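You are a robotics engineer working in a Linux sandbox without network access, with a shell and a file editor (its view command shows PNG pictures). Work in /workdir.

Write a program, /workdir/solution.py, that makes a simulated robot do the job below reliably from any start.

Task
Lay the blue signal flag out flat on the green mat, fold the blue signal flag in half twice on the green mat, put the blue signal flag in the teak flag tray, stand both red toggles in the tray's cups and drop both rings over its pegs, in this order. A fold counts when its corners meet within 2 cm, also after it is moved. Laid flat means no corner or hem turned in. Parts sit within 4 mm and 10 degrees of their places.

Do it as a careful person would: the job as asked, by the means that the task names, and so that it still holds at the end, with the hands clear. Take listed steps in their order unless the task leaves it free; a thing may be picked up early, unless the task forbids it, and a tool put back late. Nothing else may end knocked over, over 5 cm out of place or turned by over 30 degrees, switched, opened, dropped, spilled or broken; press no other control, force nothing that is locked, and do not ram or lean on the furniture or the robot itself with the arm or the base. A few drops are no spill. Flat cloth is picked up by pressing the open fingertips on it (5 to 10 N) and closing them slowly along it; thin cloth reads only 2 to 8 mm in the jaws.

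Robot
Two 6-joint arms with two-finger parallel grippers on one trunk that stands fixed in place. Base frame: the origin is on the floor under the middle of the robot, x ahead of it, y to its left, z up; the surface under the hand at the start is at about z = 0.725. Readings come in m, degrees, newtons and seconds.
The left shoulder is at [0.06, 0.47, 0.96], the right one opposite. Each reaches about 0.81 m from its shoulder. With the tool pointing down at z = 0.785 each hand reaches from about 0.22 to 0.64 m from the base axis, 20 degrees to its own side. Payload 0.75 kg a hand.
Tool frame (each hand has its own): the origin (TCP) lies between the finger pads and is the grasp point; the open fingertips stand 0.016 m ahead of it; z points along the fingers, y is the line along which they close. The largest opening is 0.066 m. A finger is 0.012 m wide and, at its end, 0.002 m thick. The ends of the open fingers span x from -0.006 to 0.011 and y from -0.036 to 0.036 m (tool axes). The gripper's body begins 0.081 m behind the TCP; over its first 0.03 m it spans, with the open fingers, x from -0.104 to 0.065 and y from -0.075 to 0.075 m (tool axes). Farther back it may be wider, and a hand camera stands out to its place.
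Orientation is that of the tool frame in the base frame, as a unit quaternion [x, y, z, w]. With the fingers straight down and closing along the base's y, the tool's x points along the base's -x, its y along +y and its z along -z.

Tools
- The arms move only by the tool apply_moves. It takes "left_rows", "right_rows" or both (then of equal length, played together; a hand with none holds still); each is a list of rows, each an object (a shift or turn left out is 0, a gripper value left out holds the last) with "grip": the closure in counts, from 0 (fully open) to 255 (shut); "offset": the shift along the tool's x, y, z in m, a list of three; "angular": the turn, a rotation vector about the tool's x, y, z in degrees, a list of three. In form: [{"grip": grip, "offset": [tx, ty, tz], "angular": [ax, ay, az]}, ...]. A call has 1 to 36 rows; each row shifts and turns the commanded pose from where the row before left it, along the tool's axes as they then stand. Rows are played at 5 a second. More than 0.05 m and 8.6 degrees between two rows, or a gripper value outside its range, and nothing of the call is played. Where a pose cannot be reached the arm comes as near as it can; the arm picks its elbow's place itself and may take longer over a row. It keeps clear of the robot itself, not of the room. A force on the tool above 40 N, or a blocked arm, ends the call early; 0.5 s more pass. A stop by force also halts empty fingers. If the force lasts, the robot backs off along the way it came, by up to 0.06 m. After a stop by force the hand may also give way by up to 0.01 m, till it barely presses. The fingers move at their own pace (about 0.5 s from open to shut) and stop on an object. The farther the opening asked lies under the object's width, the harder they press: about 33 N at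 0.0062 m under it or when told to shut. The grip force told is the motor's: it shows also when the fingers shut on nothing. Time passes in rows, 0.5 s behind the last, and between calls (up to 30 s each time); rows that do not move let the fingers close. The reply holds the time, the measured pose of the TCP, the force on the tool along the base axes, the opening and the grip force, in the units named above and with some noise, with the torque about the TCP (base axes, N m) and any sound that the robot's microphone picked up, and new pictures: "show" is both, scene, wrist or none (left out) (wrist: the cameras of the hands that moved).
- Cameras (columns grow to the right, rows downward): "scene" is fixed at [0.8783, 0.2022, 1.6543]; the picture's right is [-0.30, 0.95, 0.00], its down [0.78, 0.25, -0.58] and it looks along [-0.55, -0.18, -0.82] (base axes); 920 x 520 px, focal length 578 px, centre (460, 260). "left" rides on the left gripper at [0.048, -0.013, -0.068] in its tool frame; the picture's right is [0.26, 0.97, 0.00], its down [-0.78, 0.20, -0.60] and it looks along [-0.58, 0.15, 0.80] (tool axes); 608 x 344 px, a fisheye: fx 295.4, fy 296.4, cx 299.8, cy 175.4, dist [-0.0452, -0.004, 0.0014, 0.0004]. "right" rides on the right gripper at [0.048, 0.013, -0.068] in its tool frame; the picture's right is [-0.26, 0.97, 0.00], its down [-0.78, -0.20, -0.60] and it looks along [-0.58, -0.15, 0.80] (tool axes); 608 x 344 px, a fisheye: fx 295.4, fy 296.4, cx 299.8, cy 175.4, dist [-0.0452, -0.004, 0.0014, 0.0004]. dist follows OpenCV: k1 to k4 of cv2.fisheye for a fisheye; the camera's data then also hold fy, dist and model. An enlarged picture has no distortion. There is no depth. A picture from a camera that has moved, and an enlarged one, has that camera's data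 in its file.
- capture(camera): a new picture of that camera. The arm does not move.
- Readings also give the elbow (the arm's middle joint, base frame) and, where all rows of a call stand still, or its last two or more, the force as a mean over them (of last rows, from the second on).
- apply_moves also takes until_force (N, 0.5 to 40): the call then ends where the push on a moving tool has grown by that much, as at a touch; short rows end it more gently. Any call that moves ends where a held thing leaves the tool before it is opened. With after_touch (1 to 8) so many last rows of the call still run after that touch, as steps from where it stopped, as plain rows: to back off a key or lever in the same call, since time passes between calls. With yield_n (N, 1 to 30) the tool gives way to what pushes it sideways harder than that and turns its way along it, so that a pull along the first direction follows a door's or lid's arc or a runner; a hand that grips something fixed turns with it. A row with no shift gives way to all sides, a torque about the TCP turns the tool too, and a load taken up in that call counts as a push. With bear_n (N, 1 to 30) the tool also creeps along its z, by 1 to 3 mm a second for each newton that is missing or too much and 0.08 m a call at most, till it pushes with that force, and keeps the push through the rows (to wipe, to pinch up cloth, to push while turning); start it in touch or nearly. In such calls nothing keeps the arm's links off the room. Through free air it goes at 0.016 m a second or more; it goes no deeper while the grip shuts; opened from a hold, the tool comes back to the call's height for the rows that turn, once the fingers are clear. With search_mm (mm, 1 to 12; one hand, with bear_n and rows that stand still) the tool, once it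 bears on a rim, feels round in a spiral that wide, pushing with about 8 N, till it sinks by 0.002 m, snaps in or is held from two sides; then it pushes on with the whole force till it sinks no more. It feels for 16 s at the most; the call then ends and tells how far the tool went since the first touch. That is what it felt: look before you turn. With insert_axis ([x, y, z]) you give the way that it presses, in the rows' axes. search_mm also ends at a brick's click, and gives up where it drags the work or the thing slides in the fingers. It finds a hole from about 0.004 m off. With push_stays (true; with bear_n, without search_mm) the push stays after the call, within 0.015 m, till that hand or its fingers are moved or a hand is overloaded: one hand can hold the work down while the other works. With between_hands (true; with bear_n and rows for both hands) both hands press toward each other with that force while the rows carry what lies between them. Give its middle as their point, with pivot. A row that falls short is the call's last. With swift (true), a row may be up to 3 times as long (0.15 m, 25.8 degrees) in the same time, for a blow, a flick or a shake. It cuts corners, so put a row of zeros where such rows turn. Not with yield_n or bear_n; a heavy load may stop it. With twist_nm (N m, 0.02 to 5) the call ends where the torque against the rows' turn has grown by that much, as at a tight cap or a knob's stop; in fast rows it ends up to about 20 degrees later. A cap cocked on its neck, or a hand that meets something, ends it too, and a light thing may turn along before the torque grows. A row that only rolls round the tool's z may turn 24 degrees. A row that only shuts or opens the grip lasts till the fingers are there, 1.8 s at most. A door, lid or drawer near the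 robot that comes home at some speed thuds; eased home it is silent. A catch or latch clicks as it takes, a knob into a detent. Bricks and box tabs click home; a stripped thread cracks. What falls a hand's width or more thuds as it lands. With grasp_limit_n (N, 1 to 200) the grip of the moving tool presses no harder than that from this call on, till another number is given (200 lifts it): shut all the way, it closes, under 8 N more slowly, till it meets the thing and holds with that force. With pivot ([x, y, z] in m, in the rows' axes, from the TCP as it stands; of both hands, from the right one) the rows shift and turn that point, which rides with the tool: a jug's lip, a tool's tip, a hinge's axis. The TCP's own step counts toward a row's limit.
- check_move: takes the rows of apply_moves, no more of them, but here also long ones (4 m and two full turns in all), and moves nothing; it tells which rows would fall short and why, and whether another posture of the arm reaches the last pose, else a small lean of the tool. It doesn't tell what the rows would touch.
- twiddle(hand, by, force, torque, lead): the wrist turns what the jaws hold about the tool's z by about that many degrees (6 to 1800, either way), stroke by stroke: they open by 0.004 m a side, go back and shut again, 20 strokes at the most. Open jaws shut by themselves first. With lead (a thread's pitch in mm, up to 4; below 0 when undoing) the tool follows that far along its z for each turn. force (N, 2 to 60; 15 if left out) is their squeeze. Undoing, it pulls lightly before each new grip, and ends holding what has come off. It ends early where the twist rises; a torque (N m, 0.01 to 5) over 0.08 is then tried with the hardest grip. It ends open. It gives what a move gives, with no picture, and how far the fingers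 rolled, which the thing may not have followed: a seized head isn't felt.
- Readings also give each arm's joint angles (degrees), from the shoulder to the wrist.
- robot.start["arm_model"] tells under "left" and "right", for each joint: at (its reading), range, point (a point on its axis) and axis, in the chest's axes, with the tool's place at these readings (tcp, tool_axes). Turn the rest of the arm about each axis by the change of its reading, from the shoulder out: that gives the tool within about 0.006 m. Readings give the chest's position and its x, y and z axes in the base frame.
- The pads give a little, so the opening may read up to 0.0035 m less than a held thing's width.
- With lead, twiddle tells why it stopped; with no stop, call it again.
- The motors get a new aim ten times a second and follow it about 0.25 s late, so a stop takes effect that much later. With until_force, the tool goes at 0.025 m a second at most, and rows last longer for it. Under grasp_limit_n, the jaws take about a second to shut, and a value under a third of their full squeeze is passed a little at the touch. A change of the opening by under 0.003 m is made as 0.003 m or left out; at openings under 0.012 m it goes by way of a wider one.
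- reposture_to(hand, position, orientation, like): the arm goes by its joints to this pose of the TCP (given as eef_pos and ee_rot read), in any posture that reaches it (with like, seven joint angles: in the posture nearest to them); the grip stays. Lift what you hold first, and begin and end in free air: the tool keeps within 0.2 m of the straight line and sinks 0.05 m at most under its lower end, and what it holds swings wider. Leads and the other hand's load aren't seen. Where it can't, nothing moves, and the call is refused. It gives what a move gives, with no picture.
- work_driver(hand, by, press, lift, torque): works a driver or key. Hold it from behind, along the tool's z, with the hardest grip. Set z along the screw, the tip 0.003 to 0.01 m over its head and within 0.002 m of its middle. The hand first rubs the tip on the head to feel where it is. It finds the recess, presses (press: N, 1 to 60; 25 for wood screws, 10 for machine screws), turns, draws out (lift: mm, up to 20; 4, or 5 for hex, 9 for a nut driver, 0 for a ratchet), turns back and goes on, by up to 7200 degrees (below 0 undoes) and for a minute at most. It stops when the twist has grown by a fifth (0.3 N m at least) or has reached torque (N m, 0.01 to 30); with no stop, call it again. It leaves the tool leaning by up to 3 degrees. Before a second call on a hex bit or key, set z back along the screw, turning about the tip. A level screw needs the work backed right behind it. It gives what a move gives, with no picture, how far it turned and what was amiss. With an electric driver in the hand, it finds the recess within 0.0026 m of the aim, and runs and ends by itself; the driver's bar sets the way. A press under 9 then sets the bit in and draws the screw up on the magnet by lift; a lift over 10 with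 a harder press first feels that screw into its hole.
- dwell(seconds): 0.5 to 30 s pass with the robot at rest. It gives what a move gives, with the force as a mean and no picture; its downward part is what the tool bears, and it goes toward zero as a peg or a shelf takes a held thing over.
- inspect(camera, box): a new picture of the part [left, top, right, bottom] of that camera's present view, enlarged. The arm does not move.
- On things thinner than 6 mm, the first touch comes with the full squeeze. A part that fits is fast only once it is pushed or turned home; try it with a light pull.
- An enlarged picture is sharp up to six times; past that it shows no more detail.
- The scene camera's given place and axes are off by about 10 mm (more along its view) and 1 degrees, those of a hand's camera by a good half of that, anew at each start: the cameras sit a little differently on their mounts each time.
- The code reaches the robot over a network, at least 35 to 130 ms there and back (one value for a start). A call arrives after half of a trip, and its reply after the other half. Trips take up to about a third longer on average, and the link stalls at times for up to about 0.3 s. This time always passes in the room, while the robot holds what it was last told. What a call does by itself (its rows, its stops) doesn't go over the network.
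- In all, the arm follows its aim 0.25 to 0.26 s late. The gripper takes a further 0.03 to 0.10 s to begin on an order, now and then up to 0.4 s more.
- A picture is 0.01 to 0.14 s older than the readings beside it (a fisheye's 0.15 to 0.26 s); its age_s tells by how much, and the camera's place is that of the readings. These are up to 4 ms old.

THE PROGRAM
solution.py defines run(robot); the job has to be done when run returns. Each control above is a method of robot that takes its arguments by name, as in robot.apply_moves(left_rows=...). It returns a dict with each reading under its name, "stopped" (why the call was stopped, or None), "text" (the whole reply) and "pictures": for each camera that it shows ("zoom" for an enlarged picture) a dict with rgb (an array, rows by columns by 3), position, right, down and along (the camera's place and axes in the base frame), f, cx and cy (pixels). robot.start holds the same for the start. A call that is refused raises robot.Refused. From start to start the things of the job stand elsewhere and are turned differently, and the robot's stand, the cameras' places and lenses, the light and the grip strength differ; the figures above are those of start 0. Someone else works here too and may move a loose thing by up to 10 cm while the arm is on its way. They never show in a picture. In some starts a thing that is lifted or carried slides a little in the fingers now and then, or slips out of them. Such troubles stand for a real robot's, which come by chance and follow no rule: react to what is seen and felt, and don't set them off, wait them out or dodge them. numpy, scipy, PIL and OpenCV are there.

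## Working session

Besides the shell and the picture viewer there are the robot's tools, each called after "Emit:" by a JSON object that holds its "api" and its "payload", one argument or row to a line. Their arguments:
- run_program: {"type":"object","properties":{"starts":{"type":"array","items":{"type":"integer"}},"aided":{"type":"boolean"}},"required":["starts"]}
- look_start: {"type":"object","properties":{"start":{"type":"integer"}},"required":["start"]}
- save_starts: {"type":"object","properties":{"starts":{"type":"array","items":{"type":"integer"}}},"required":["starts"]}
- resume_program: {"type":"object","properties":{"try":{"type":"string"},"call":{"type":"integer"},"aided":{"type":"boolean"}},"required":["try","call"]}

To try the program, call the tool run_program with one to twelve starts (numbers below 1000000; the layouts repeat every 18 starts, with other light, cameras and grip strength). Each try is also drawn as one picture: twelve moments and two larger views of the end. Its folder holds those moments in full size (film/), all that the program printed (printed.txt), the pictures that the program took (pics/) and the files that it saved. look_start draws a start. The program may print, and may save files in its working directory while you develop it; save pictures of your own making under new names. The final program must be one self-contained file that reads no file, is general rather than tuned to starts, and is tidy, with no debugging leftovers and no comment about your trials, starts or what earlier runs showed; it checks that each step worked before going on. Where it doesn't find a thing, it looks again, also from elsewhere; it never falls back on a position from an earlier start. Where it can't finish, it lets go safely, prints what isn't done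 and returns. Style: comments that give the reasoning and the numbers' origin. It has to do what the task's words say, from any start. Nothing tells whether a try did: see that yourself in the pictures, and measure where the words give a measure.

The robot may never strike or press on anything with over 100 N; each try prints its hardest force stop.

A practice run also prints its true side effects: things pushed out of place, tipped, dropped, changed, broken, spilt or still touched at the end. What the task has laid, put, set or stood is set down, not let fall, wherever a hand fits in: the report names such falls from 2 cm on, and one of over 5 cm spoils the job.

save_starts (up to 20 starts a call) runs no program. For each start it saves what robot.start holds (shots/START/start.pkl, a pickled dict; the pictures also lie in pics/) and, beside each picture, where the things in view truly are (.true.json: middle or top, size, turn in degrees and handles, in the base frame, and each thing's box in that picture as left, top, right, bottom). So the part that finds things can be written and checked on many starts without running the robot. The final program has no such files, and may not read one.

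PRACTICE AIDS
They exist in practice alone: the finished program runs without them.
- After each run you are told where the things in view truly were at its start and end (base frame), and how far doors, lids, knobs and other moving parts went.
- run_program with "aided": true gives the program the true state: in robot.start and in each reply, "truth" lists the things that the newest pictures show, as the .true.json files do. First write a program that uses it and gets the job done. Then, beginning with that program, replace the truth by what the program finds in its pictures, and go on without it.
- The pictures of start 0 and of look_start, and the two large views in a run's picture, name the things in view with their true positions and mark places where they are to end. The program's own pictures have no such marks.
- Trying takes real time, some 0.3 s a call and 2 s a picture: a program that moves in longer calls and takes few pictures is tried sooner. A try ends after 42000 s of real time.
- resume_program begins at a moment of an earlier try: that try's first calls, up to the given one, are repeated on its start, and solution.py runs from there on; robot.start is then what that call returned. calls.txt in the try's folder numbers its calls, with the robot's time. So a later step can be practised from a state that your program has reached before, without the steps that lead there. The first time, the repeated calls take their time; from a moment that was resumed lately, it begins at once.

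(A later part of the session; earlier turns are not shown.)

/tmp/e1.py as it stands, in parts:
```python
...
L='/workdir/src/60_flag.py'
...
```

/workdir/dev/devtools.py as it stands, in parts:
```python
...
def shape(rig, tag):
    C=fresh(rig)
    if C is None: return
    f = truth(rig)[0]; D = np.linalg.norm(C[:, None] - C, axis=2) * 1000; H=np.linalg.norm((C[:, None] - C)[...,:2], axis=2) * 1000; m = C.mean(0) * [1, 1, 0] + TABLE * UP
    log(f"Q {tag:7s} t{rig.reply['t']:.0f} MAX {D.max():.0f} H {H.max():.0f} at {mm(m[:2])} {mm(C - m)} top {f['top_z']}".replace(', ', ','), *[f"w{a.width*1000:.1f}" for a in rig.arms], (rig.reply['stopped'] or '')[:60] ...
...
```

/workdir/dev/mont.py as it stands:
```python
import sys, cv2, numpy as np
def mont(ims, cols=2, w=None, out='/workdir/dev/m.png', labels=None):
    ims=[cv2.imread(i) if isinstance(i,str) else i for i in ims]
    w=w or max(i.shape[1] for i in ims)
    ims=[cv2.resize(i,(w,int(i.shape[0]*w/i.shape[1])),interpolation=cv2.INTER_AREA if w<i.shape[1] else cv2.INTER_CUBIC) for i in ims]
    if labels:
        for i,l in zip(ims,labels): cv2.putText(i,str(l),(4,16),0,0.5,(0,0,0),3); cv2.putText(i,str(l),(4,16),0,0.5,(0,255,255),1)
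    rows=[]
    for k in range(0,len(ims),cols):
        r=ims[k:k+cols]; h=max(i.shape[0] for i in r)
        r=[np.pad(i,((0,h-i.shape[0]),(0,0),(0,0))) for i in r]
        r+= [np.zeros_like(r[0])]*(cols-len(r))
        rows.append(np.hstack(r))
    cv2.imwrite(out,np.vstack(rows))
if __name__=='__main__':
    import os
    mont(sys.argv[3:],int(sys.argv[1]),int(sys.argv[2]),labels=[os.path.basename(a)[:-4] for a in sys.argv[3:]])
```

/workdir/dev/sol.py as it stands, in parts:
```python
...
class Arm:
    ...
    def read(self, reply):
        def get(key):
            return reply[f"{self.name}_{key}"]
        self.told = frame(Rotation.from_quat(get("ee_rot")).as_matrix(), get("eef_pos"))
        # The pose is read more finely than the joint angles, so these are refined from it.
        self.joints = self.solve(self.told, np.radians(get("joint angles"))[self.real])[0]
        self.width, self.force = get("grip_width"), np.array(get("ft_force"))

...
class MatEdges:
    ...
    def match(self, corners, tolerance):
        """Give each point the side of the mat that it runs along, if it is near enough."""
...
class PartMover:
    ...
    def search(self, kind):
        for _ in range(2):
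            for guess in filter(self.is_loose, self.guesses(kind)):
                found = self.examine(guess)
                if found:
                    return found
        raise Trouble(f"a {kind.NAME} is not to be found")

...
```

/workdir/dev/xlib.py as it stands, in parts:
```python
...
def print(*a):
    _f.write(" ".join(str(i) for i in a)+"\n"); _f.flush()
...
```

View /workdir/dev/m.png

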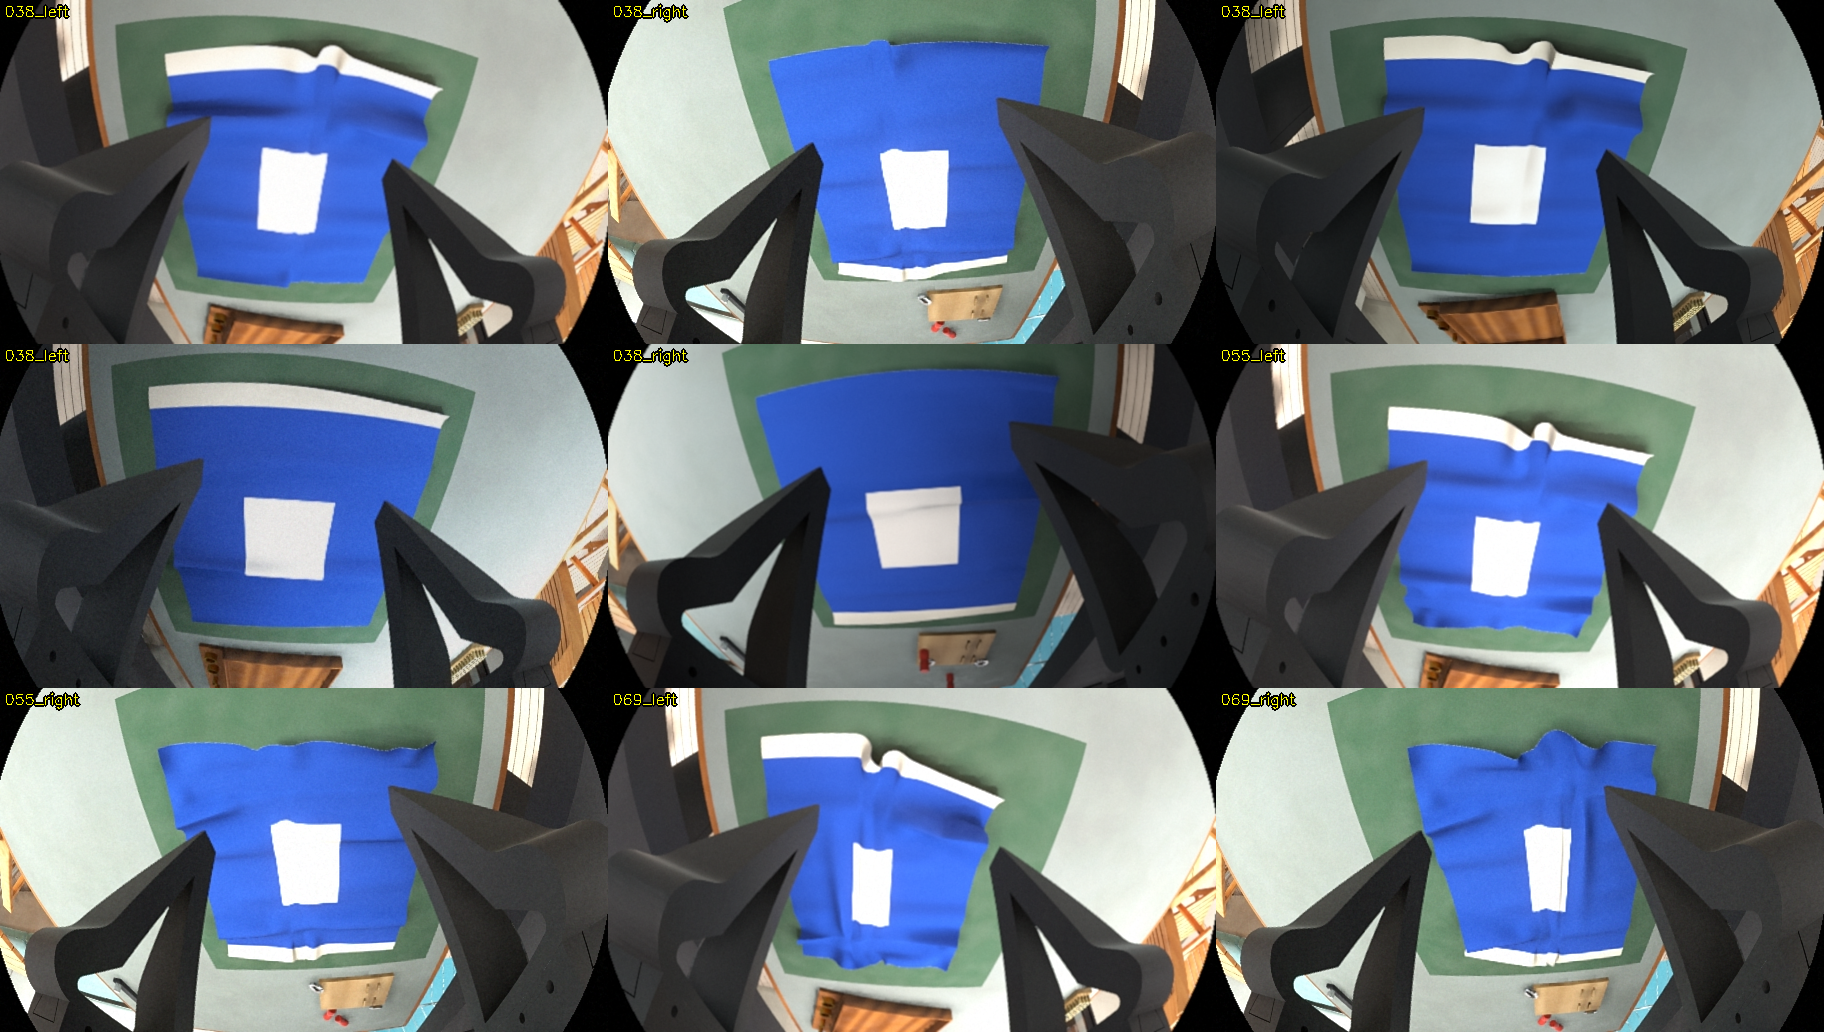

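```bash
cd /workdir; for s in 264 269 270 275 265 271 272 273 274 268; do echo $s $(ls runs/062_start$s/pics | grep png | sed 's/.png//' | tail -n +24 | tr '\n' ' ' | cut -c1-520); done; cat runs/062_start270/pics/*zoom.json | head -c 600
```

```text
264 025_left 025_right 043_left 043_right 068_left 068_right 104_left 104_right 106_left 106_right 107_zoom 124_left 124_right 125_zoom 141_left 141_right 142_zoom 157_left 157_right 158_zoom
269 025_left 025_right 042_left 042_right 067_left 067_right 102_left 102_right 104_left 104_right 105_zoom 120_left 120_right 121_zoom 122_scene 123_right 124_left 124_right 138_scene 139_right 140_left 140_right 141_left 141_right 142_zoom 143_scene 144_right 145_right 146_zoom 147_zoom 149_zoom 150_left 151_zoom 152_left 154_zoom 159_left 160_zoom 168_right 169_zoom 170_right 171_zoom 177_right 178_zoom 179_zoom 190_scene 191_right 192_right 193_zoom 194_zoom 196_zoom 197_zoom 198_left 199_zoom 200_left 201_zoom 207
270 026_left 026_right 039_left 039_right 063_left 063_right 101_left 101_right 102_left 102_right 104_zoom 120_left 120_right 122_zoom 123_scene 124_right 125_left 125_right 139_scene 140_right 141_left 141_right 142_left 142_right 143_zoom 144_scene 145_right 146_right 147_zoom 148_zoom 150_zoom 151_zoom 152_left 153_zoom 154_left 156_zoom 161_left 162_zoom 170_right 171_zoom 172_right 173_zoom 179_right 180_zoom 181_zoom 192_scene 193_right 194_right 195_zoom 196_zoom 198_zoom 199_zoom 200_left 201_zoom 202_left 203
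275 025_left 025_right 041_left 041_right 066_left 066_right 101_left 101_right 103_left 103_right 104_zoom 121_left 121_right 122_zoom 123_scene 124_right 125_left 125_right 140_scene 141_right 142_left 142_right 143_left 143_right 144_zoom 145_scene 146_right 147_right 148_zoom 149_zoom 151_zoom 152_zoom 153_left 154_zoom 155_left 157_zoom 162_left 163_zoom 171_right 172_zoom 173_right 175_zoom 180_right 181_zoom 182_zoom 193_scene 194_right 195_right 196_zoom 197_zoom 199_zoom 200_zoom 201_left 202_zoom 203_left 204
265 025_left 025_right 038_left 038_right 062_left 062_right 098_left 098_right 100_left 100_right 101_zoom 118_left 118_right 119_zoom 120_scene 121_right 122_left 122_right 136_scene 137_right 138_left 138_right 139_left 139_right 140_zoom 141_scene 142_right 143_right 144_zoom 145_zoom 147_zoom 148_zoom 149_left 150_zoom 151_left 153_zoom 158_left 159_zoom 167_right 168_zoom 169_right 170_zoom 176_right 177_zoom 178_zoom 189_scene 190_right 191_right 192_zoom 193_zoom 195_zoom 196_zoom 197_left 198_zoom 199_left 200
271 025_left 025_right 040_left 040_right 063_left 063_right 099_left 099_right 101_left 101_right 102_zoom 119_left 119_right 120_zoom 121_scene 122_right 123_left 123_right 139_scene 140_right 141_left 141_right 142_left 142_right 143_zoom 144_scene 145_right 146_right 147_zoom 148_zoom 150_zoom 151_zoom 152_left 153_zoom 154_left 156_zoom 161_left 162_zoom 170_right 171_zoom 172_right 174_zoom 180_right 181_zoom 188_right 189_zoom 190_right 191_zoom 197_right 198_zoom 199_zoom 210_scene 211_right 212_right 213_zoom
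272 025_left 025_right 038_left 038_right 063_left 063_right 098_left 098_right 100_left 100_right 101_zoom 116_left 116_right 117_zoom 118_scene 119_right 120_left 120_right 138_scene 139_right 140_left 140_right 141_left 141_right 142_zoom 157_left 157_right 158_zoom 159_scene 160_right 161_right 162_zoom 163_zoom 165_zoom 166_zoom 167_left 168_zoom 169_left 170_zoom 176_left 177_zoom 185_right 186_zoom 187_right 188_zoom 194_right 195_zoom 196_zoom 211_scene 212_right 213_right 214_zoom 215_zoom 217_zoom 218_zoom 21
273 025_left 025_right 038_left 038_right 062_left 062_right 098_left 098_right 099_left 099_right 100_zoom 118_left 118_right 119_zoom 120_scene 121_right 122_left 122_right 137_scene 138_right 139_left 139_right 140_left 140_right 141_zoom 156_left 156_right 157_zoom 171_left 171_right 172_zoom 173_scene 174_right 175_right 176_zoom 177_zoom 179_zoom 180_zoom 181_left 182_zoom 183_left 185_zoom 190_left 191_zoom 199_right 200_zoom 201_right 202_zoom 208_right 209_zoom 216_right 217_zoom 218_right 219_zoom 224_right 2
274 025_left 025_right 041_left 041_right 065_left 065_right 100_left 100_right 102_left 102_right 103_zoom 118_left 118_right 119_zoom 120_scene 121_right 122_left 122_right 136_scene 137_right 138_left 138_right 139_left 139_right 140_zoom 141_scene 142_right 143_right 144_zoom 145_zoom 147_zoom 148_zoom 149_left 150_zoom 151_left 153_zoom 158_left 159_zoom 167_right 168_zoom 169_right 170_zoom 176_right 177_zoom 178_zoom 189_scene 190_right 191_right 192_zoom 193_zoom 195_zoom 196_zoom 197_left 198_zoom 199_left 200
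268 025_left 025_right 038_left 038_right 063_left 063_right 115_left 115_right 117_left 117_right 118_zoom 139_left 139_right 140_zoom 157_left 157_right 158_zoom 172_left 172_right 173_zoom 174_scene 175_right 176_left 176_right 192_scene 193_right 194_left 194_right 195_left 195_right 196_zoom 197_scene 198_right 199_right 200_zoom 201_zoom 203_zoom 204_zoom 205_left 206_zoom 207_left 208_zoom 214_left 215_zoom 223_right 224_zoom 225_right 226_zoom 231_right 233_zoom 239_right 240_zoom 241_right 242_zoom 248_right 2
{"position": [0.3895, -0.074, 0.8644], "right": [-0.1936, 0.978, 0.0775], "down": [0.7065, 0.0842, 0.7027], "along": [0.6807, 0.1907, -0.7073], "f": 435.4, "cx": 283.6, "cy": 485.8, "age_s": 0.236}{"position": [0.3987, -0.0506, 0.866], "right": [-0.1974, 0.9764, 0.0886], "down": [0.7099, 0.08, 0.6998], "along": [0.6762, 0.2009, -0.7088], "f": 441.8, "cx": 300.7, "cy": 486.1, "age_s": 0.226}{"position": [0.4433, -0.4291, 0.8677], "right": [-0.6546, 0.7448, 0.1295], "down": [0.5639, 0.367, 0.7398], "along": [0.5035, 0.5573, -0.6603], "f": 363.9, "cx": 332.3, "cy": 456.2, "age_s": 0.229}{"positio
```

```bash
cd /workdir; cat src/70_parts.py
```

```text
# ---------------------------------------------------------------- stowing toggles and rings

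# Only the left hand reaches the loose parts and only the right one the tray, so
# each part is passed on by this place on the mat.
HANDOVER = np.array([0.31, 0.0, TABLE])
# A lying toggle is taken along the first bearing with the fingers leaning back, and stood
# up along the second with them leaning forward: the hand stays 28 mm off the table both times.
LYING_YAW, LYING_LEAN, RAISING_YAW = -45, -35, 120


def nimble(arm, T):
    return arm.stretch(T) < REACH and platform_gap(T) > 0.012 and arm.posture(T) is not None


def standing(held, yaw, bottom):
    """The tool pose that stands a held part, given in tool axes, upright on this point."""
    R = attitude(yaw)
    R = turn(unit(np.cross(R @ held.axis, -UP)) * np.radians(held.tilt)) @ R
    return frame(R, bottom + UP * held.HALF - R @ held.centre)


class PartMover:
    """Finds the toggles and rings and brings them to their cups and pegs."""

    def __init__(self, rig, keeper):
        self.rig, self.keeper = rig, keeper
        self.filled, self.misses, self.last = [], 0, None

    def arm_for(self, point):
        """The arm that works at this place; the other one gets out of its way."""
        arm = self.rig.right if point[1] < 0.04 else self.rig.left
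        retire(self.rig, [self.rig.other(arm)])
        return arm

    def guesses(self, kind):
        """Places where such a part may be: where it just was, then by the scene camera, then by the hands'."""
        rig, half = self.rig, np.array([0.19, 0.22])
        if self.last is not None:
            yield kind(self.last)
        retire(rig, rig.arms)
        # The mat comes first, so that the hand-over place is free for the next part.
        for middle in ([0.4, 0.0], [0.4, 0.38], [0.4, -0.38]):
            view = rig.overhead(middle, half)
            dbg('keep', rig, 'zone', view)
            yield from kind.candidates(view, middle, half)
        for y, x in itertools.product((0.32, 0.54, 0.08, -0.16, -0.4), (0.32, 0.52)):
            arm = self.arm_for([x, y])
            view = rig.peer({arm: lookout(arm, at([x, y], TABLE), 0.26, arm.outward([x, y]))}, jaws={arm: JAW})[arm]
            dbg('keep', rig, 'sweep', view)
            yield from kind.candidates(view, [x, y], 0.15)

    def is_loose(self, part):
        return all(np.linalg.norm((part.centre - self.keeper.tray.world(socket))[:2]) > 0.022
                   for socket in self.filled)

    def examine(self, guess):
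        """The part near this guess from close by, with the picture that shows it; or None."""
        rig, arm = self.rig, self.arm_for(guess.centre)
        poses = (lookout(arm, guess.centre, 0.19, arm.outward(guess.centre) + turned, lean)
                 for lean in (0, -20) for turned in (0, -40, 40))
        pose = next((T for T in poses if nimble(arm, T)), None)
        if pose is None:
            return None
        view = rig.peer({arm: pose}, jaws={arm: JAW})[arm]
        dbg('keep', rig, 'look', view)
        for rough in list(filter(self.is_loose, guess.candidates(view, guess.centre, 0.05)))[:2]:
            zoom = rig.close_up(arm, view, box_corners(rough.centre - 0.03, rough.centre + 0.03))
            part = rough.fitted(zoom)
            dbg('part', rig, 'lookz', part, zoom)
            if part:
                return part, zoom
        return None

    def search(self, kind):
        for _ in range(2):
            for guess in filter(self.is_loose, self.guesses(kind)):
                found = self.examine(guess)
                if found:
                    return found
        raise Trouble(f"a {kind.NAME} is not to be found")

    def grasps(self, arm, part, view):
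        """Tool poses that take the part across its level diameter, the best first."""
        ways = []
        if part.tilt < 12:
            # The fingertips need free ground, which shows no edges.
            plan = Plan(view, part.centre, 0.03, part.centre[2] + part.GRIP, 0.0005)
            clutter = np.linalg.norm(slopes(plan.rgb, 1.5), axis=(2, 3))
            for turned in range(-120, 121, 20):
                R = attitude(arm.outward(part.centre) + turned)
                x, y = np.moveaxis(np.abs((plan.points - part.centre) @ R[:, :2]), -1, 0)
                cost = clutter[(x < 0.008) & (np.abs(y - part.WIDTH / 2 - 0.007) < 0.005)].mean()
                # The hand leans only where it has to: away from the platform, or toward a far part.
                ways += [(cost + 1e-4 * abs(turned) + 2e-3 * abs(lean), R @ turn([0, -np.radians(lean), 0]), part.GRIP)
                         for lean in (0, -7, 7, -14, 14, -21, 21)]
        else:
            for yaw, sign in ((bearing(part.axis), -1), (bearing(-part.axis), 1)):
                turned = abs(wrapped(yaw - arm.outward(part.centre))) / 180
                ways.append((2 + turned, attitude(yaw), 0.0))
                if part.tilt < 45:
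                    ways.append((turned, attitude(yaw, sign * min(part.tilt, 33)), part.GRIP))
                elif np.linalg.norm(part.centre - HANDOVER) < 0.05 and abs(wrapped(yaw - LYING_YAW)) < 25:
                    ways.append((0, attitude(yaw, LYING_LEAN), -sign * part.GRIP))
        # The middle of the pads lies 2.5 mm toward the camera from the tool's axis.
        poses = [tips_at(part.centre + shift * part.axis + R @ [-0.0025, 0, part.BITE], R)
                 for _, R, shift in sorted(ways, key=lambda way: way[0])]
        return list(itertools.islice((T for T in poses if nimble(arm, T)), 8))

    def grips(self, arm, part):
        """Whether the jaws read this part's width, less the 1.5 mm that the pads give."""
        return abs(arm.width + 0.0015 - part.WIDTH) < 0.003

    def pick(self, arm, part, view):
        """Take the part; returns it in tool axes, or None with the hand open and clear."""
        rig, grasps = self.rig, self.grasps(arm, part, view)
        if not grasps:
            raise Trouble(f"a {part.NAME} lies out of reach")
        # After a miss the hand comes another way, and opens less so that it fits into a gap.
        grasp, opening = grasps[2 * (self.misses // 2) % len(grasps)], part.WIDTH + (0.015, 0.008)[self.misses % 2]
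        view = rig.peer({arm: shifted(grasp, -0.04 * grasp[:3, 2])}, 0.06, jaws={arm: opening})[arm]
        zoom = rig.close_up(arm, view, part.surround(0.008))
        fresh = part.fitted(zoom, known=True)
        dbg('part', rig, 'hoverz', fresh, zoom)
        if fresh is None:
            return None
        grasp = shifted(grasp, fresh.centre - part.centre)
        rig.home_in({arm: grasp}, (0.02, 0.009, 0.0))
        dbg('goal', rig, 'grasp', arm, grasp)
        if tips_of(arm.pose)[2] < tips_of(grasp)[2] + 0.003:
            rig.hold([arm], 3, jaws={arm: 0})
            dbg('arm', rig, 'shut', arm)
            if self.grips(arm, part):
                self.misses = 0
                return fresh.moved(inverse(arm.pose))
        self.misses += 1
        self.let_go(arm, opening)
        return None

    def let_go(self, arm, opening):
        self.rig.hold([arm], 2, jaws={arm: opening})
        self.rig.move({arm: [shifted(arm.pose, UP * h) for h in (0.012, 0.045)]}, 0.08)

    def carry(self, arm, held, pose, clearance):
        """Bring the held part to a pose with its bottom so high, and measure it in the jaws there.

        Returns it and the camera's picture; a part that has slipped out is None.
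        """
        rig = self.rig
        below = tips_of(arm.pose)[2] - held.moved(arm.pose).points()[:, 2].min()
        view = rig.peer({arm: pose}, clearance + max(below, 0.0 if held.tilt < 30 else 0.02))[arm]
        fresh = None
        if self.grips(arm, held):
            part = held.moved(arm.pose)
            zoom = rig.close_up(arm, view, part.surround(0.008))
            fresh = part.fitted(zoom, known=True) or part
            dbg('part', rig, 'heldz', fresh, zoom)
        dbg('arm', rig, 'carried', arm)
        return fresh and fresh.moved(inverse(arm.pose)), view

    def set_down(self, arm, held):
        """Stand the held part on the hand-over place, or lay it there if it is held crosswise."""
        def goal():
            if held.tilt < 25:
                return standing(held, arm.outward(HANDOVER), HANDOVER)
            if arm is self.rig.right and held.RED and held.tilt < 65 and abs(bearing(held.axis)) < 20:
                return standing(held, RAISING_YAW, HANDOVER)
            R = attitude(LYING_YAW)
            return frame(R, HANDOVER - at(R @ held.centre, (held.points() @ R[2]).min()))
        opening, self.last = held.WIDTH + 0.012, HANDOVER + UP * held.HALF
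        held, _ = self.carry(arm, held, shifted(goal(), UP * 0.025), 0.032)
        if held and not self.rig.reply["stopped"]:
            self.rig.home_in({arm: goal()}, (0.014, 0.006, 0.0005))
            dbg('goal', self.rig, 'down', arm, goal())
        self.let_go(arm, opening)

    def enter(self, held, mouth):
        """Lower the held part from the pose at its socket's mouth to its seat; tells whether it went in."""
        rig, arm = self.rig, self.rig.right
        for _ in range(3):
            rig.move({arm: shifted(mouth, UP * 0.018)}, 0.1)
            rig.home_in({arm: mouth}, (0.011, 0.006, 0.0015))
            dbg('goal', rig, 'mouth', arm, mouth)
            if np.linalg.norm((arm.pose - mouth)[:2, 3]) < held.PLAY:
                break
        for depth in (0.0035, 0.007):
            rig.move({arm: shifted(mouth, -UP * depth)}, 0.04, free=False)
            dbg('goal', rig, 'in', arm, mouth)
            if arm.force[2] > 8:
                rig.move({arm: shifted(mouth, UP * 0.012)}, 0.06)
                return False
        bottom = held.moved(arm.pose).centre[2] - held.HALF
        rig.move({arm: shifted(arm.pose, UP * (TABLE + held.SEAT - bottom))}, 0.04)
        dbg('goal', rig, 'seat', arm, mouth)
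        return True

    def insert(self, held, socket):
        """Put the part that the right hand holds into its cup or over its peg, or else set it down."""
        rig, arm, tray = self.rig, self.rig.right, self.keeper.tray
        expected, ahead, opening = tray.world(socket), heading(tray.yaw), held.WIDTH + 0.009
        # What is measured is least sure along the camera's view, so further attempts aim to either side.
        for shift in (0.0, -0.0013, 0.0013):
            # The part waits 22 mm beyond the socket, where it does not hide it.
            hover = standing(held, tray.yaw, at(expected + 0.022 * ahead, TABLE + held.CARRY))
            held, view = self.carry(arm, held, hover, held.CARRY)
            if held is None:
                break
            zoom = rig.close_up(arm, view, box_corners(expected - 0.022, expected + 0.022))
            top = held.SOCKET(expected).fitted(zoom)
            dbg('keep', rig, 'socketz', zoom)
            dbg('log', 'socket off', top and mm(top.centre - expected), 'held', mm(held.centre), round(held.tilt))
            if top is None or held.tilt > 15:
                return self.set_down(arm, held)
            if self.enter(held, standing(held, tray.yaw, top.centre + shift * ahead)):
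                break
        else:
            return self.set_down(arm, held)
        self.let_go(arm, opening)

    def bring(self, kind, socket):
        """Take one loose part, by way of the hand-over place, to this socket."""
        for _ in range(10):
            part, view = self.search(kind)
            arm, self.last = self.arm_for(part.centre), part.centre
            held = self.pick(arm, part, view)
            if held and arm is self.rig.right and held.tilt < 15:
                self.last = None
                return self.insert(held, socket)
            if held:
                self.set_down(arm, held)

    def vacant(self, kind, sockets):
        """Those of the sockets that hold no such part within 4 mm and 10 degrees, by a fresh look."""
        rig, arm = self.rig, self.arm_for(HANDOVER)
        tray, vacant, self.filled = self.keeper.find(), [], []
        view = rig.peer({arm: lookout(arm, tray.world(sockets).mean(0), 0.19, tray.yaw)})[arm]
        for socket in sockets:
            seat = kind(at(tray.world(socket), TABLE + Tray.SEATS + kind.HALF))
            zoom = rig.close_up(arm, view, seat.surround(0.012))
            part = seat.fitted(zoom, known=True)
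            dbg('part', rig, 'seatz', part, zoom)
            # A part that is not in its place stands at least 21 mm beside it or 13 mm too high.
            if part and part.tilt < 10 and np.all(np.abs(part.centre - seat.centre) < [0.012, 0.012, 0.008]):
                self.filled.append(socket)
            else:
                vacant.append(socket)
        return vacant

    def stow(self, kind, sockets):
        for _ in range(8):
            vacant = self.vacant(kind, sockets)
            if not vacant:
                return
            self.keeper.make_room(HANDOVER[0], HANDOVER[1] - 0.06)
            self.bring(kind, vacant[0])
        raise Trouble(f"a {kind.NAME} does not go into its place")
```

```bash
cd /workdir; p() { echo runs/062_start$1/pics/$2.png; }; python3 dev/mont.py 6 330 $(p 264 107_zoom) $(p 264 125_zoom) $(p 264 142_zoom) $(p 264 158_zoom) $(p 264 104_right) $(p 264 157_right) $(p 270 104_zoom) $(p 270 122_zoom) $(p 270 143_zoom) $(p 275 104_zoom) $(p 275 122_zoom) $(p 275 144_zoom) $(p 269 105_zoom) $(p 269 121_zoom) $(p 269 142_zoom) $(p 273 141_zoom) $(p 273 157_zoom) $(p 273 172_zoom)
```

```text
(no output)
```

View /workdir/dev/m.png

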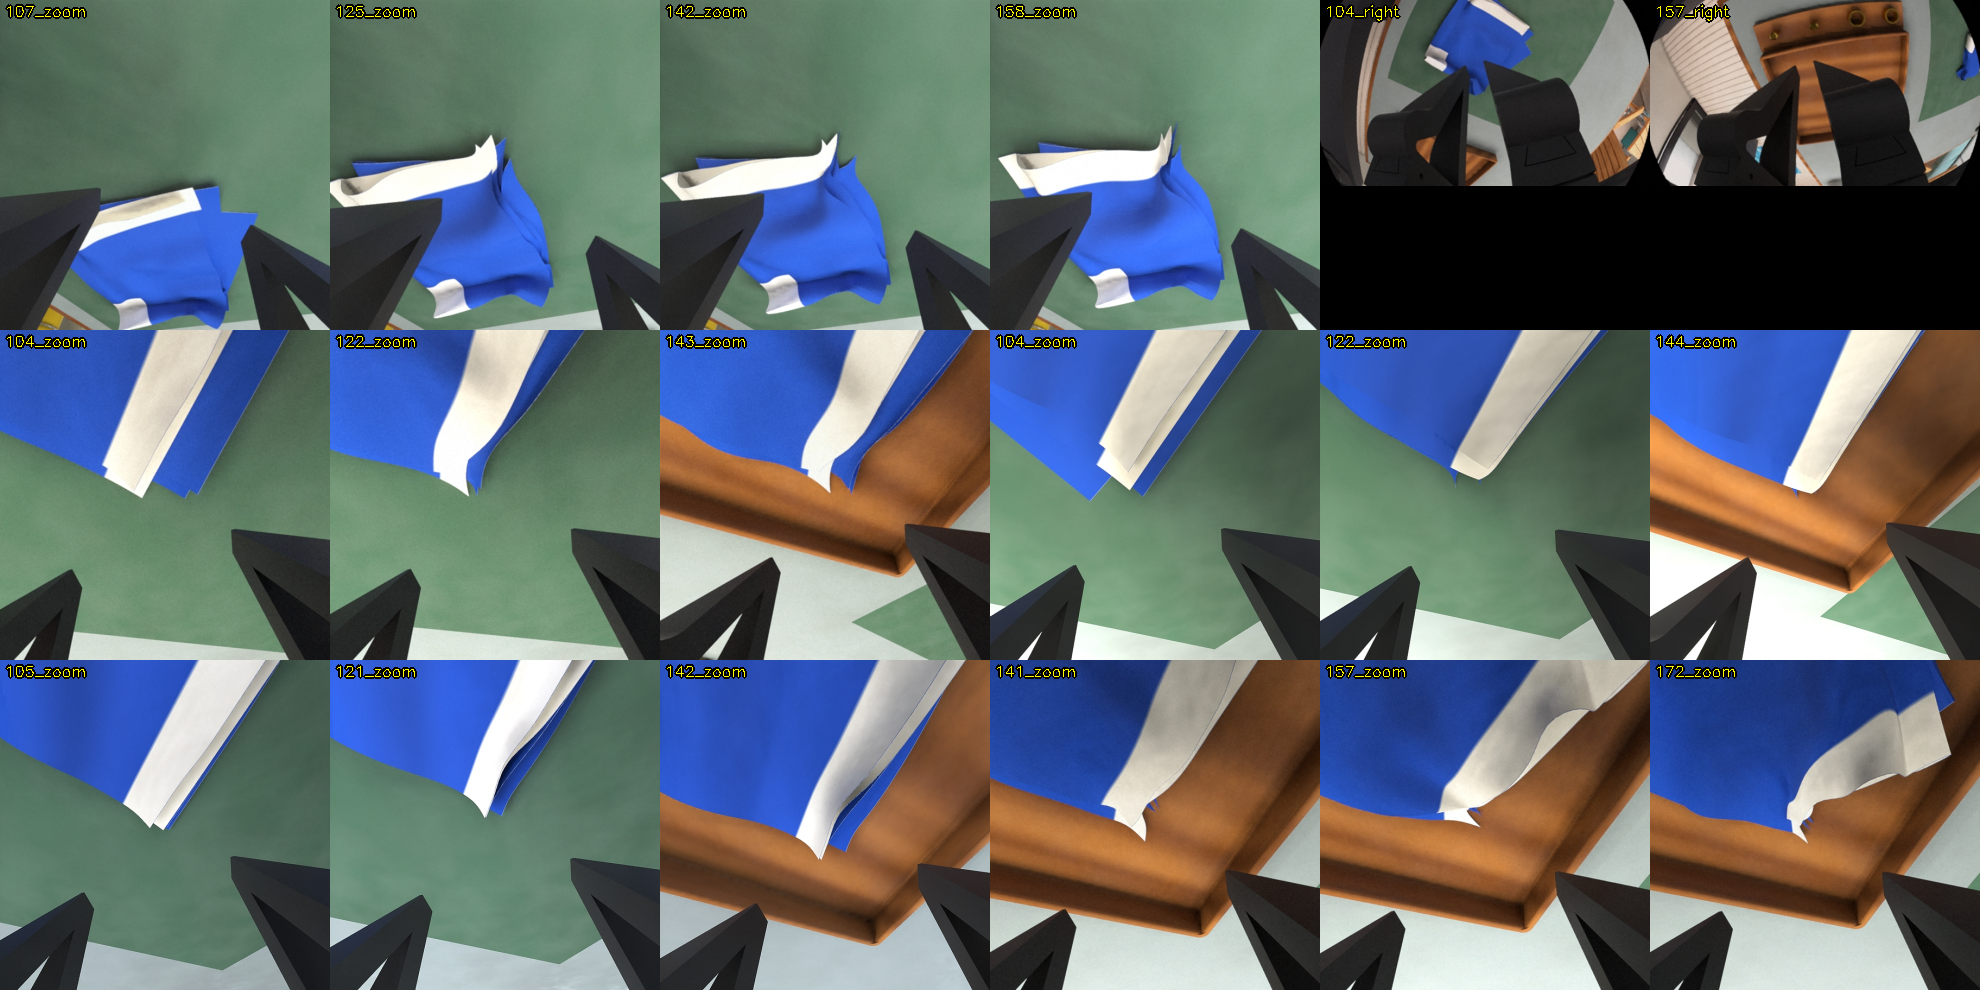

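```bash
cd /workdir; cat > /tmp/z.py <<'EOF'
import cv2,numpy as np
out=[]
for f,(x,y) in [('062_start270/pics/122_zoom',(0.40,0.43)),('062_start270/pics/143_zoom',(0.50,0.43)),('062_start275/pics/104_zoom',(0.40,0.43)),('062_start275/pics/122_zoom',(0.45,0.42)),('062_start275/pics/144_zoom',(0.45,0.45)),('062_start273/pics/141_zoom',(0.42,0.48))]:
    im=cv2.imread(f'/workdir/runs/{f}.png'); H,W=im.shape[:2]; r=int(W*0.14); print(im.shape)
    c=im[int(y*H)-r:int(y*H)+r,int(x*W)-r:int(x*W)+r]; c=cv2.resize(c,(560,560),interpolation=cv2.INTER_CUBIC)
    c=np.clip((c.astype(float)-110)*1.7,0,255).astype(np.uint8); cv2.putText(c,f[9:],(5,15),0,0.5,(0,255,255),1); out.append(c)
cv2.imwrite('/workdir/dev/m.png',np.vstack([np.hstack(out[:3]),np.hstack(out[3:])]))
EOF
python3 /tmp/z.py
```

```text
(608, 608, 3)
(608, 608, 3)
(608, 608, 3)
(608, 608, 3)
(608, 608, 3)
(608, 608, 3)
```

View /workdir/dev/m.png

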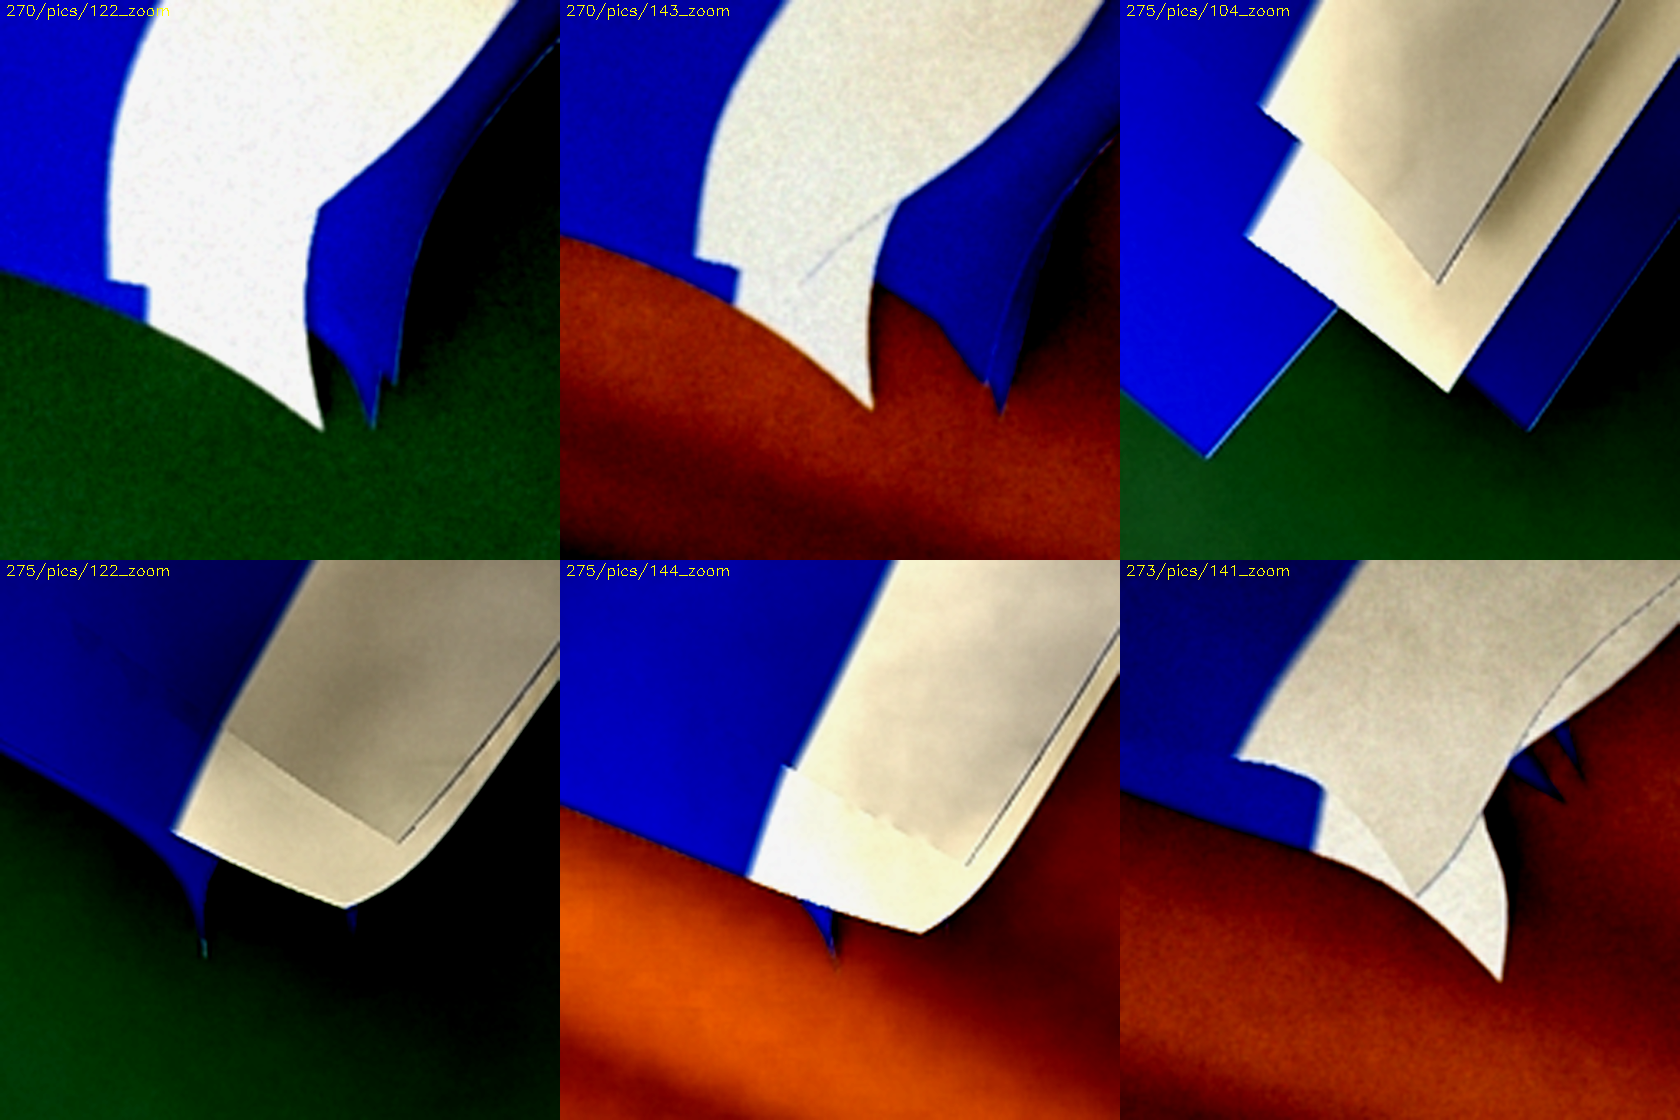

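```bash
cd /workdir; cat > /tmp/sq3.py <<'EOF'
import re,glob,sys,ast,numpy as np
rows=[]
for run in sys.argv[1:]:
  for d in sorted(glob.glob(f'/workdir/runs/{run}_start*')):
    try: L=open(d+'/log.txt').read().split('\n')
    except: continue
    last=None;k=0
    for i,l in enumerate(L):
        if l.startswith('   squeeze'):
            m=re.match(r'   squeeze (\w) (\d+) out (-?\d+) sq (-?\d+) lean (\d+) (\[.*\])',l)
            if not m: continue
            arm,op,out,sq=m[1],int(m[2]),int(m[3]),int(m[4]); P=np.array(ast.literal_eval(m[6]),float)
            def Q(l): 
                m=re.search(r'MAX (\d+) H (\d+) at (\[.*?\]) (\[\[.*\]\])',l); C=np.array(ast.literal_eval(m[4]),float); C[:,:2]+=ast.literal_eval(m[3]); return int(m[1]),C
            nx=[x for x in L[i:i+40] if x.startswith('Q SQ')]; dn=[x for x in L[i:i+40] if x.startswith('Q down')]; am=[x for x in L[i:i+40] if x.startswith('   aim ')]
            if not nx: continue
            M1,C1=Q(nx[0]); Md,Cd=Q(dn[0])
            e=np.array([np.cos(np.radians(sq)),np.sin(np.radians(sq)),0]); a=np.cross([0,0,1],e)
            err=np.array([float(x) for x in re.search(r'\[(.*?)\]',am[0])[1].split()]); P=P-[err@e,err@a]
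            side=np.sign(P[0,1]+P[3,1]-P[1,1]-P[2,1]); f=np.array([0,side*(op/2+1)])
            rot=np.radians(sq-out); 
            def margin(p,f):
                v=p-f; r=v[0]*np.cos(rot)-v[1]*np.sin(rot); t=v[0]*np.sin(rot)+v[1]*np.cos(rot); return r-abs(t)
            mv=(C1-Cd)@a*-side
            H0=np.linalg.norm(P[:,None]-P,axis=2).max()
            mg=[max(margin(p,f),margin(p,-f)) if j in(1,2) else margin(p,f) for j,p in enumerate(P)]
            rows.append((mg[3],f"{d[-12:-9]}:{d[-3:]}:{k} {arm} op{op:2d} skew{sq-out:3d} side{side:+.0f} H0 {H0:2.0f} margins {np.round(mg).astype(int).tolist()} zdown {Cd[:,2].astype(int).tolist()} moved {np.round(mv).astype(int).tolist()} z {C1[:,2].astype(int).tolist()} d03 {np.linalg.norm(C1[0]-C1[3]):.0f} MAX {M1}")); k+=1
for r in sorted(rows): print(r[1])
EOF
python3 /tmp/sq3.py 058 060 061
```

```text
061:255:0 r op62 skew 11 side+1 H0 38 margins [-10, -21, 2, -21] zdown [4, 4, 0, 12] moved [-1, -18, -18, 1] z [9, 4, 1, 21] d03 15 MAX 28
061:263:0 l op48 skew-13 side+1 H0 30 margins [-7, -14, 4, -20] zdown [1, 1, 0, 3] moved [5, -8, -23, 1] z [9, 1, 0, 0] d03 12 MAX 18
061:260:1 r op29 skew -4 side+1 H0 23 margins [-14, -1, 4, -18] zdown [0, 0, 0, 0] moved [2, 6, -6, 4] z [2, 2, 1, 4] d03 11 MAX 17
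061:257:0 r op37 skew 15 side+1 H0 72 margins [-3, 6, -57, -18] zdown [6, 0, 2, 12] moved [4, -5, 11, 6] z [10, 0, 1, 0] d03 16 MAX 79
061:261:0 l op60 skew  8 side+1 H0 46 margins [-7, 7, 1, -18] zdown [1, 0, 0, 3] moved [9, 15, -21, 6] z [8, 2, 2, 3] d03 6 MAX 19
061:260:0 r op43 skew -9 side+1 H0 30 margins [-7, -5, 4, -15] zdown [5, 4, 0, 12] moved [-8, -9, -19, -9] z [26, 13, 1, 30] d03 8 MAX 35
061:258:0 r op32 skew 19 side-1 H0 26 margins [2, 8, 13, -13] zdown [0, 0, 0, 15] moved [2, -12, -16, -14] z [2, 5, 3, 14] d03 22 MAX 26
061:262:0 r op31 skew 21 side+1 H0 15 margins [-5, 7, 8, -9] zdown [0, 0, 0, 4] moved [-2, 0, -9, -2] z [3, 5, 0, 7] d03 8 MAX 11
061:255:1 r op26 skew  7 side+1 H0 23 margins [3, -5, 5, -7] zdown [0, 0, 0, 3] moved [11, 8, -3, 4] z [3, 1, 3, 9] d03 9 MAX 17
061:256:0 r op54 skew  3 side+1 H0 45 margins [-6, 6, 3, -7] zdown [1, 0, 0, 2] moved [8, 23, -17, 17] z [10, 1, 0, 10] d03 1 MAX 13
061:253:0 r op32 skew -1 side-1 H0 19 margins [-2, -2, -13, -4] zdown [0, 0, 0, 1] moved [-4, 4, 6, 1] z [12, 12, 4, 13] d03 5 MAX 24
061:253:1 r op28 skew 23 side-1 H0 24 margins [5, 5, 2, -3] zdown [1, 1, 0, 3] moved [8, -14, -14, 2] z [5, 4, 0, 4] d03 3 MAX 9
061:254:0 l op27 skew -2 side-1 H0 22 margins [10, 8, 1, -3] zdown [0, 1, 0, 3] moved [9, 5, 6, 10] z [6, 8, 1, 13] d03 16 MAX 18
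061:259:0 l op49 skew 13 side-1 H0 42 margins [3, 5, 2, -2] zdown [0, 0, 0, 0] moved [14, -15, -1, 12] z [0, 1, 1, 1] d03 3 MAX 14
061:252:0 r op32 skew-30 side-1 H0 25 margins [0, 4, 12, 2] zdown [0, 0, 0, 1] moved [6, -9, 3, 6] z [3, 3, 0, 2] d03 3 MAX 13
```

```bash
cd /workdir; sed -n '/^def squeeze/,/^# -----.*putting/p' runs/061_start252/solution.py; grep -A3 "^   tips" runs/061_start255/log.txt | cut -c1-200
```

```text
def squeeze(rig, arm, first, second, out):
    """Set a fingertip on each of two corners and shut the jaws; returns where the corners then lie.

    Each corner swings about the flag's middle. The hand draws outward meanwhile,
    or the cloth would only buckle and spring back.
    """
    force, opening = 9.0, np.clip(np.linalg.norm(first - second) + 0.006, 0.026, JAW)
    square = unit(np.cross(first - second, UP))
    spot, pull = (first + second) / 2 - 0.009 * out, 0.4 * opening * out
    R = leaning(arm, [spot + pull + UP * 0.03], bearing(-arm.side * square * np.sign(square @ out)), 10)
    # A leaning fingertip touches with the edge that lies 8.5 mm off the tool's axis.
    goal = tips_at(at(spot - 0.0085 * R[:, 0], spot[2]), R)
    dbg('squeezing', rig, arm, opening, out, R, spot)
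    # The fingertips come down on a slant, which strokes curled tips outward instead of folding them in.
    for height, back, speed in ((0.04, 0.014, 0.15), (0.02, 0.014, 0.07), (0.009, 0.007, 0.04), (0.0005, 0, 0.03)):
        rig.move({arm: shifted(resting(goal), UP * height - out * back)}, speed, free=back > 0, jaws={arm: opening})
    bear(rig, [arm], force)
    stroke(rig, {arm: goal}, force, {arm: [[opening]]})
    dbg('aim', rig, {arm: goal})
    dbg('shape', rig, 'down')
    start = tips_of(arm.pose)
    for share in np.linspace(0, 1, 4 if opening > 0.03 else 3)[1:]:
        width = opening + share * (0.003 - opening)
        if rig.move({arm: tips_at(at(start + share * pull, tips_of(arm.pose)[2]), R)}, 0.03,
                    push={arm: force * (0.4 * out - UP)}, jaws={arm: width})["stopped"]:
            arm.push = np.zeros(3)
            bear(rig, [arm], force)
        stroke(rig, {arm: goal}, force, {arm: [[width]]})
    rig.run({arm: [arm.joints] * 2}, push={arm: -UP}, jaws={arm: 0.012})
    rig.move({arm: [shifted(arm.pose, UP * h) for h in (0.004, 0.008, 0.035)]}, 0.1)
    dbg('shape', rig, 'SQ')
    return (first + second) / 2 + pull


def join_corners(rig, bundle, level, anyway=False):
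    """See that the folded flag's four corners meet; they point about this way and lie on this level.

    With anyway they are squeezed at least once, for a tip may lie hidden under the white strip.
    """
    near, out, aside = at(bundle.corner, level), bundle.out, np.cross(UP, bundle.out)
    for attempt in range(3):
        # The left hand works square to its arm here, so it gains no reach by leaning.
        outside = tips_at(near + 0.02 * out + UP * 0.04, attitude(bearing(-out) - 20, 10))
        arm = rig.left if rig.left.stretch(outside) < REACH - 0.008 else rig.right
        whites, blues = view_tips(rig, arm, near, out)
        lead = max(whites, key=lambda tip: tip @ out)
        # A squeeze leaves no corner far off, but it raises ripples that look like tips.
        tips = [tip for tip in whites + blues if attempt == 0 or np.linalg.norm(tip - lead) < 0.035]
        spread = max(np.linalg.norm(a - b) for a in tips for b in tips)
        if anyway and attempt == 0:
            tips.append(lead + 0.018 * aside - 0.006 * out)
        # The curled tips stand up to 14 mm above the lowest, which leaves as much of the 20 mm allowed.
        elif spread < 0.018:
            return
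        # A squeeze helps corners that lie side by side, not those that lie one behind the other.
        pairs = [(a, b) for a, b in itertools.combinations(tips, 2)
                 if abs((a - b) @ aside) > max(0.8 * abs((a - b) @ out), 0.009)]
        if not pairs or attempt == 2:
            break
        near = squeeze(rig, arm, *max(pairs, key=lambda pair: abs((pair[0] - pair[1]) @ aside)), out)
    # A raised tip seems up to 5 mm farther off than it is.
    if spread > 0.025:
        dbg('log', 'WOULD GIVE UP', mm(spread))
        dbg('keep', rig, 'none'); return
        raise Trouble("the flag's corners do not meet")


# ---------------------------------------------------------------- putting the flag into the tray
   tips W [[-9, 10], [-5, 3]] B [[6, 1], [21, -12]] spread 37 near off [-11, 15] true [[-12, 9], [3, 0], [20, -12], [-10, 2]]
   squeeze r 62 out 47 sq 58 lean 10 [[9, 10], [10, -8], [9, -28], [4, 4]]
     stroke r -0.13 z1.7 F14 w61.7 | 
   aim r[0.4 2.2 1.7]
--
   tips W [[-3, 7], [2, 1]] B [[14, -5]] spread 20 near off [12, -2] true [[-5, 6], [-7, -1], [16, -3], [-3, -3]]
   squeeze r 26 out 47 sq 54 lean 10 [[6, 10], [0, 8], [12, -12], [1, 4]]
     stroke r 0.21 z2.0 F17 w25.8 | 
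   aim r[ 2.  -0.1  2. ]
--
   tips W [[-2, 5], [-1, 0]] B [[9, -2]] spread 14 near off [-3, -4] true [[-1, 0], [-5, -5], [10, 0], [-5, 5]]
Q END     t135 MAX 17 H 16 at [456,2] [[-1,0,3],[-5,-5,1],[10,0,3],[-5,5,9]] top 0.76 w65.9 w65.5 
```

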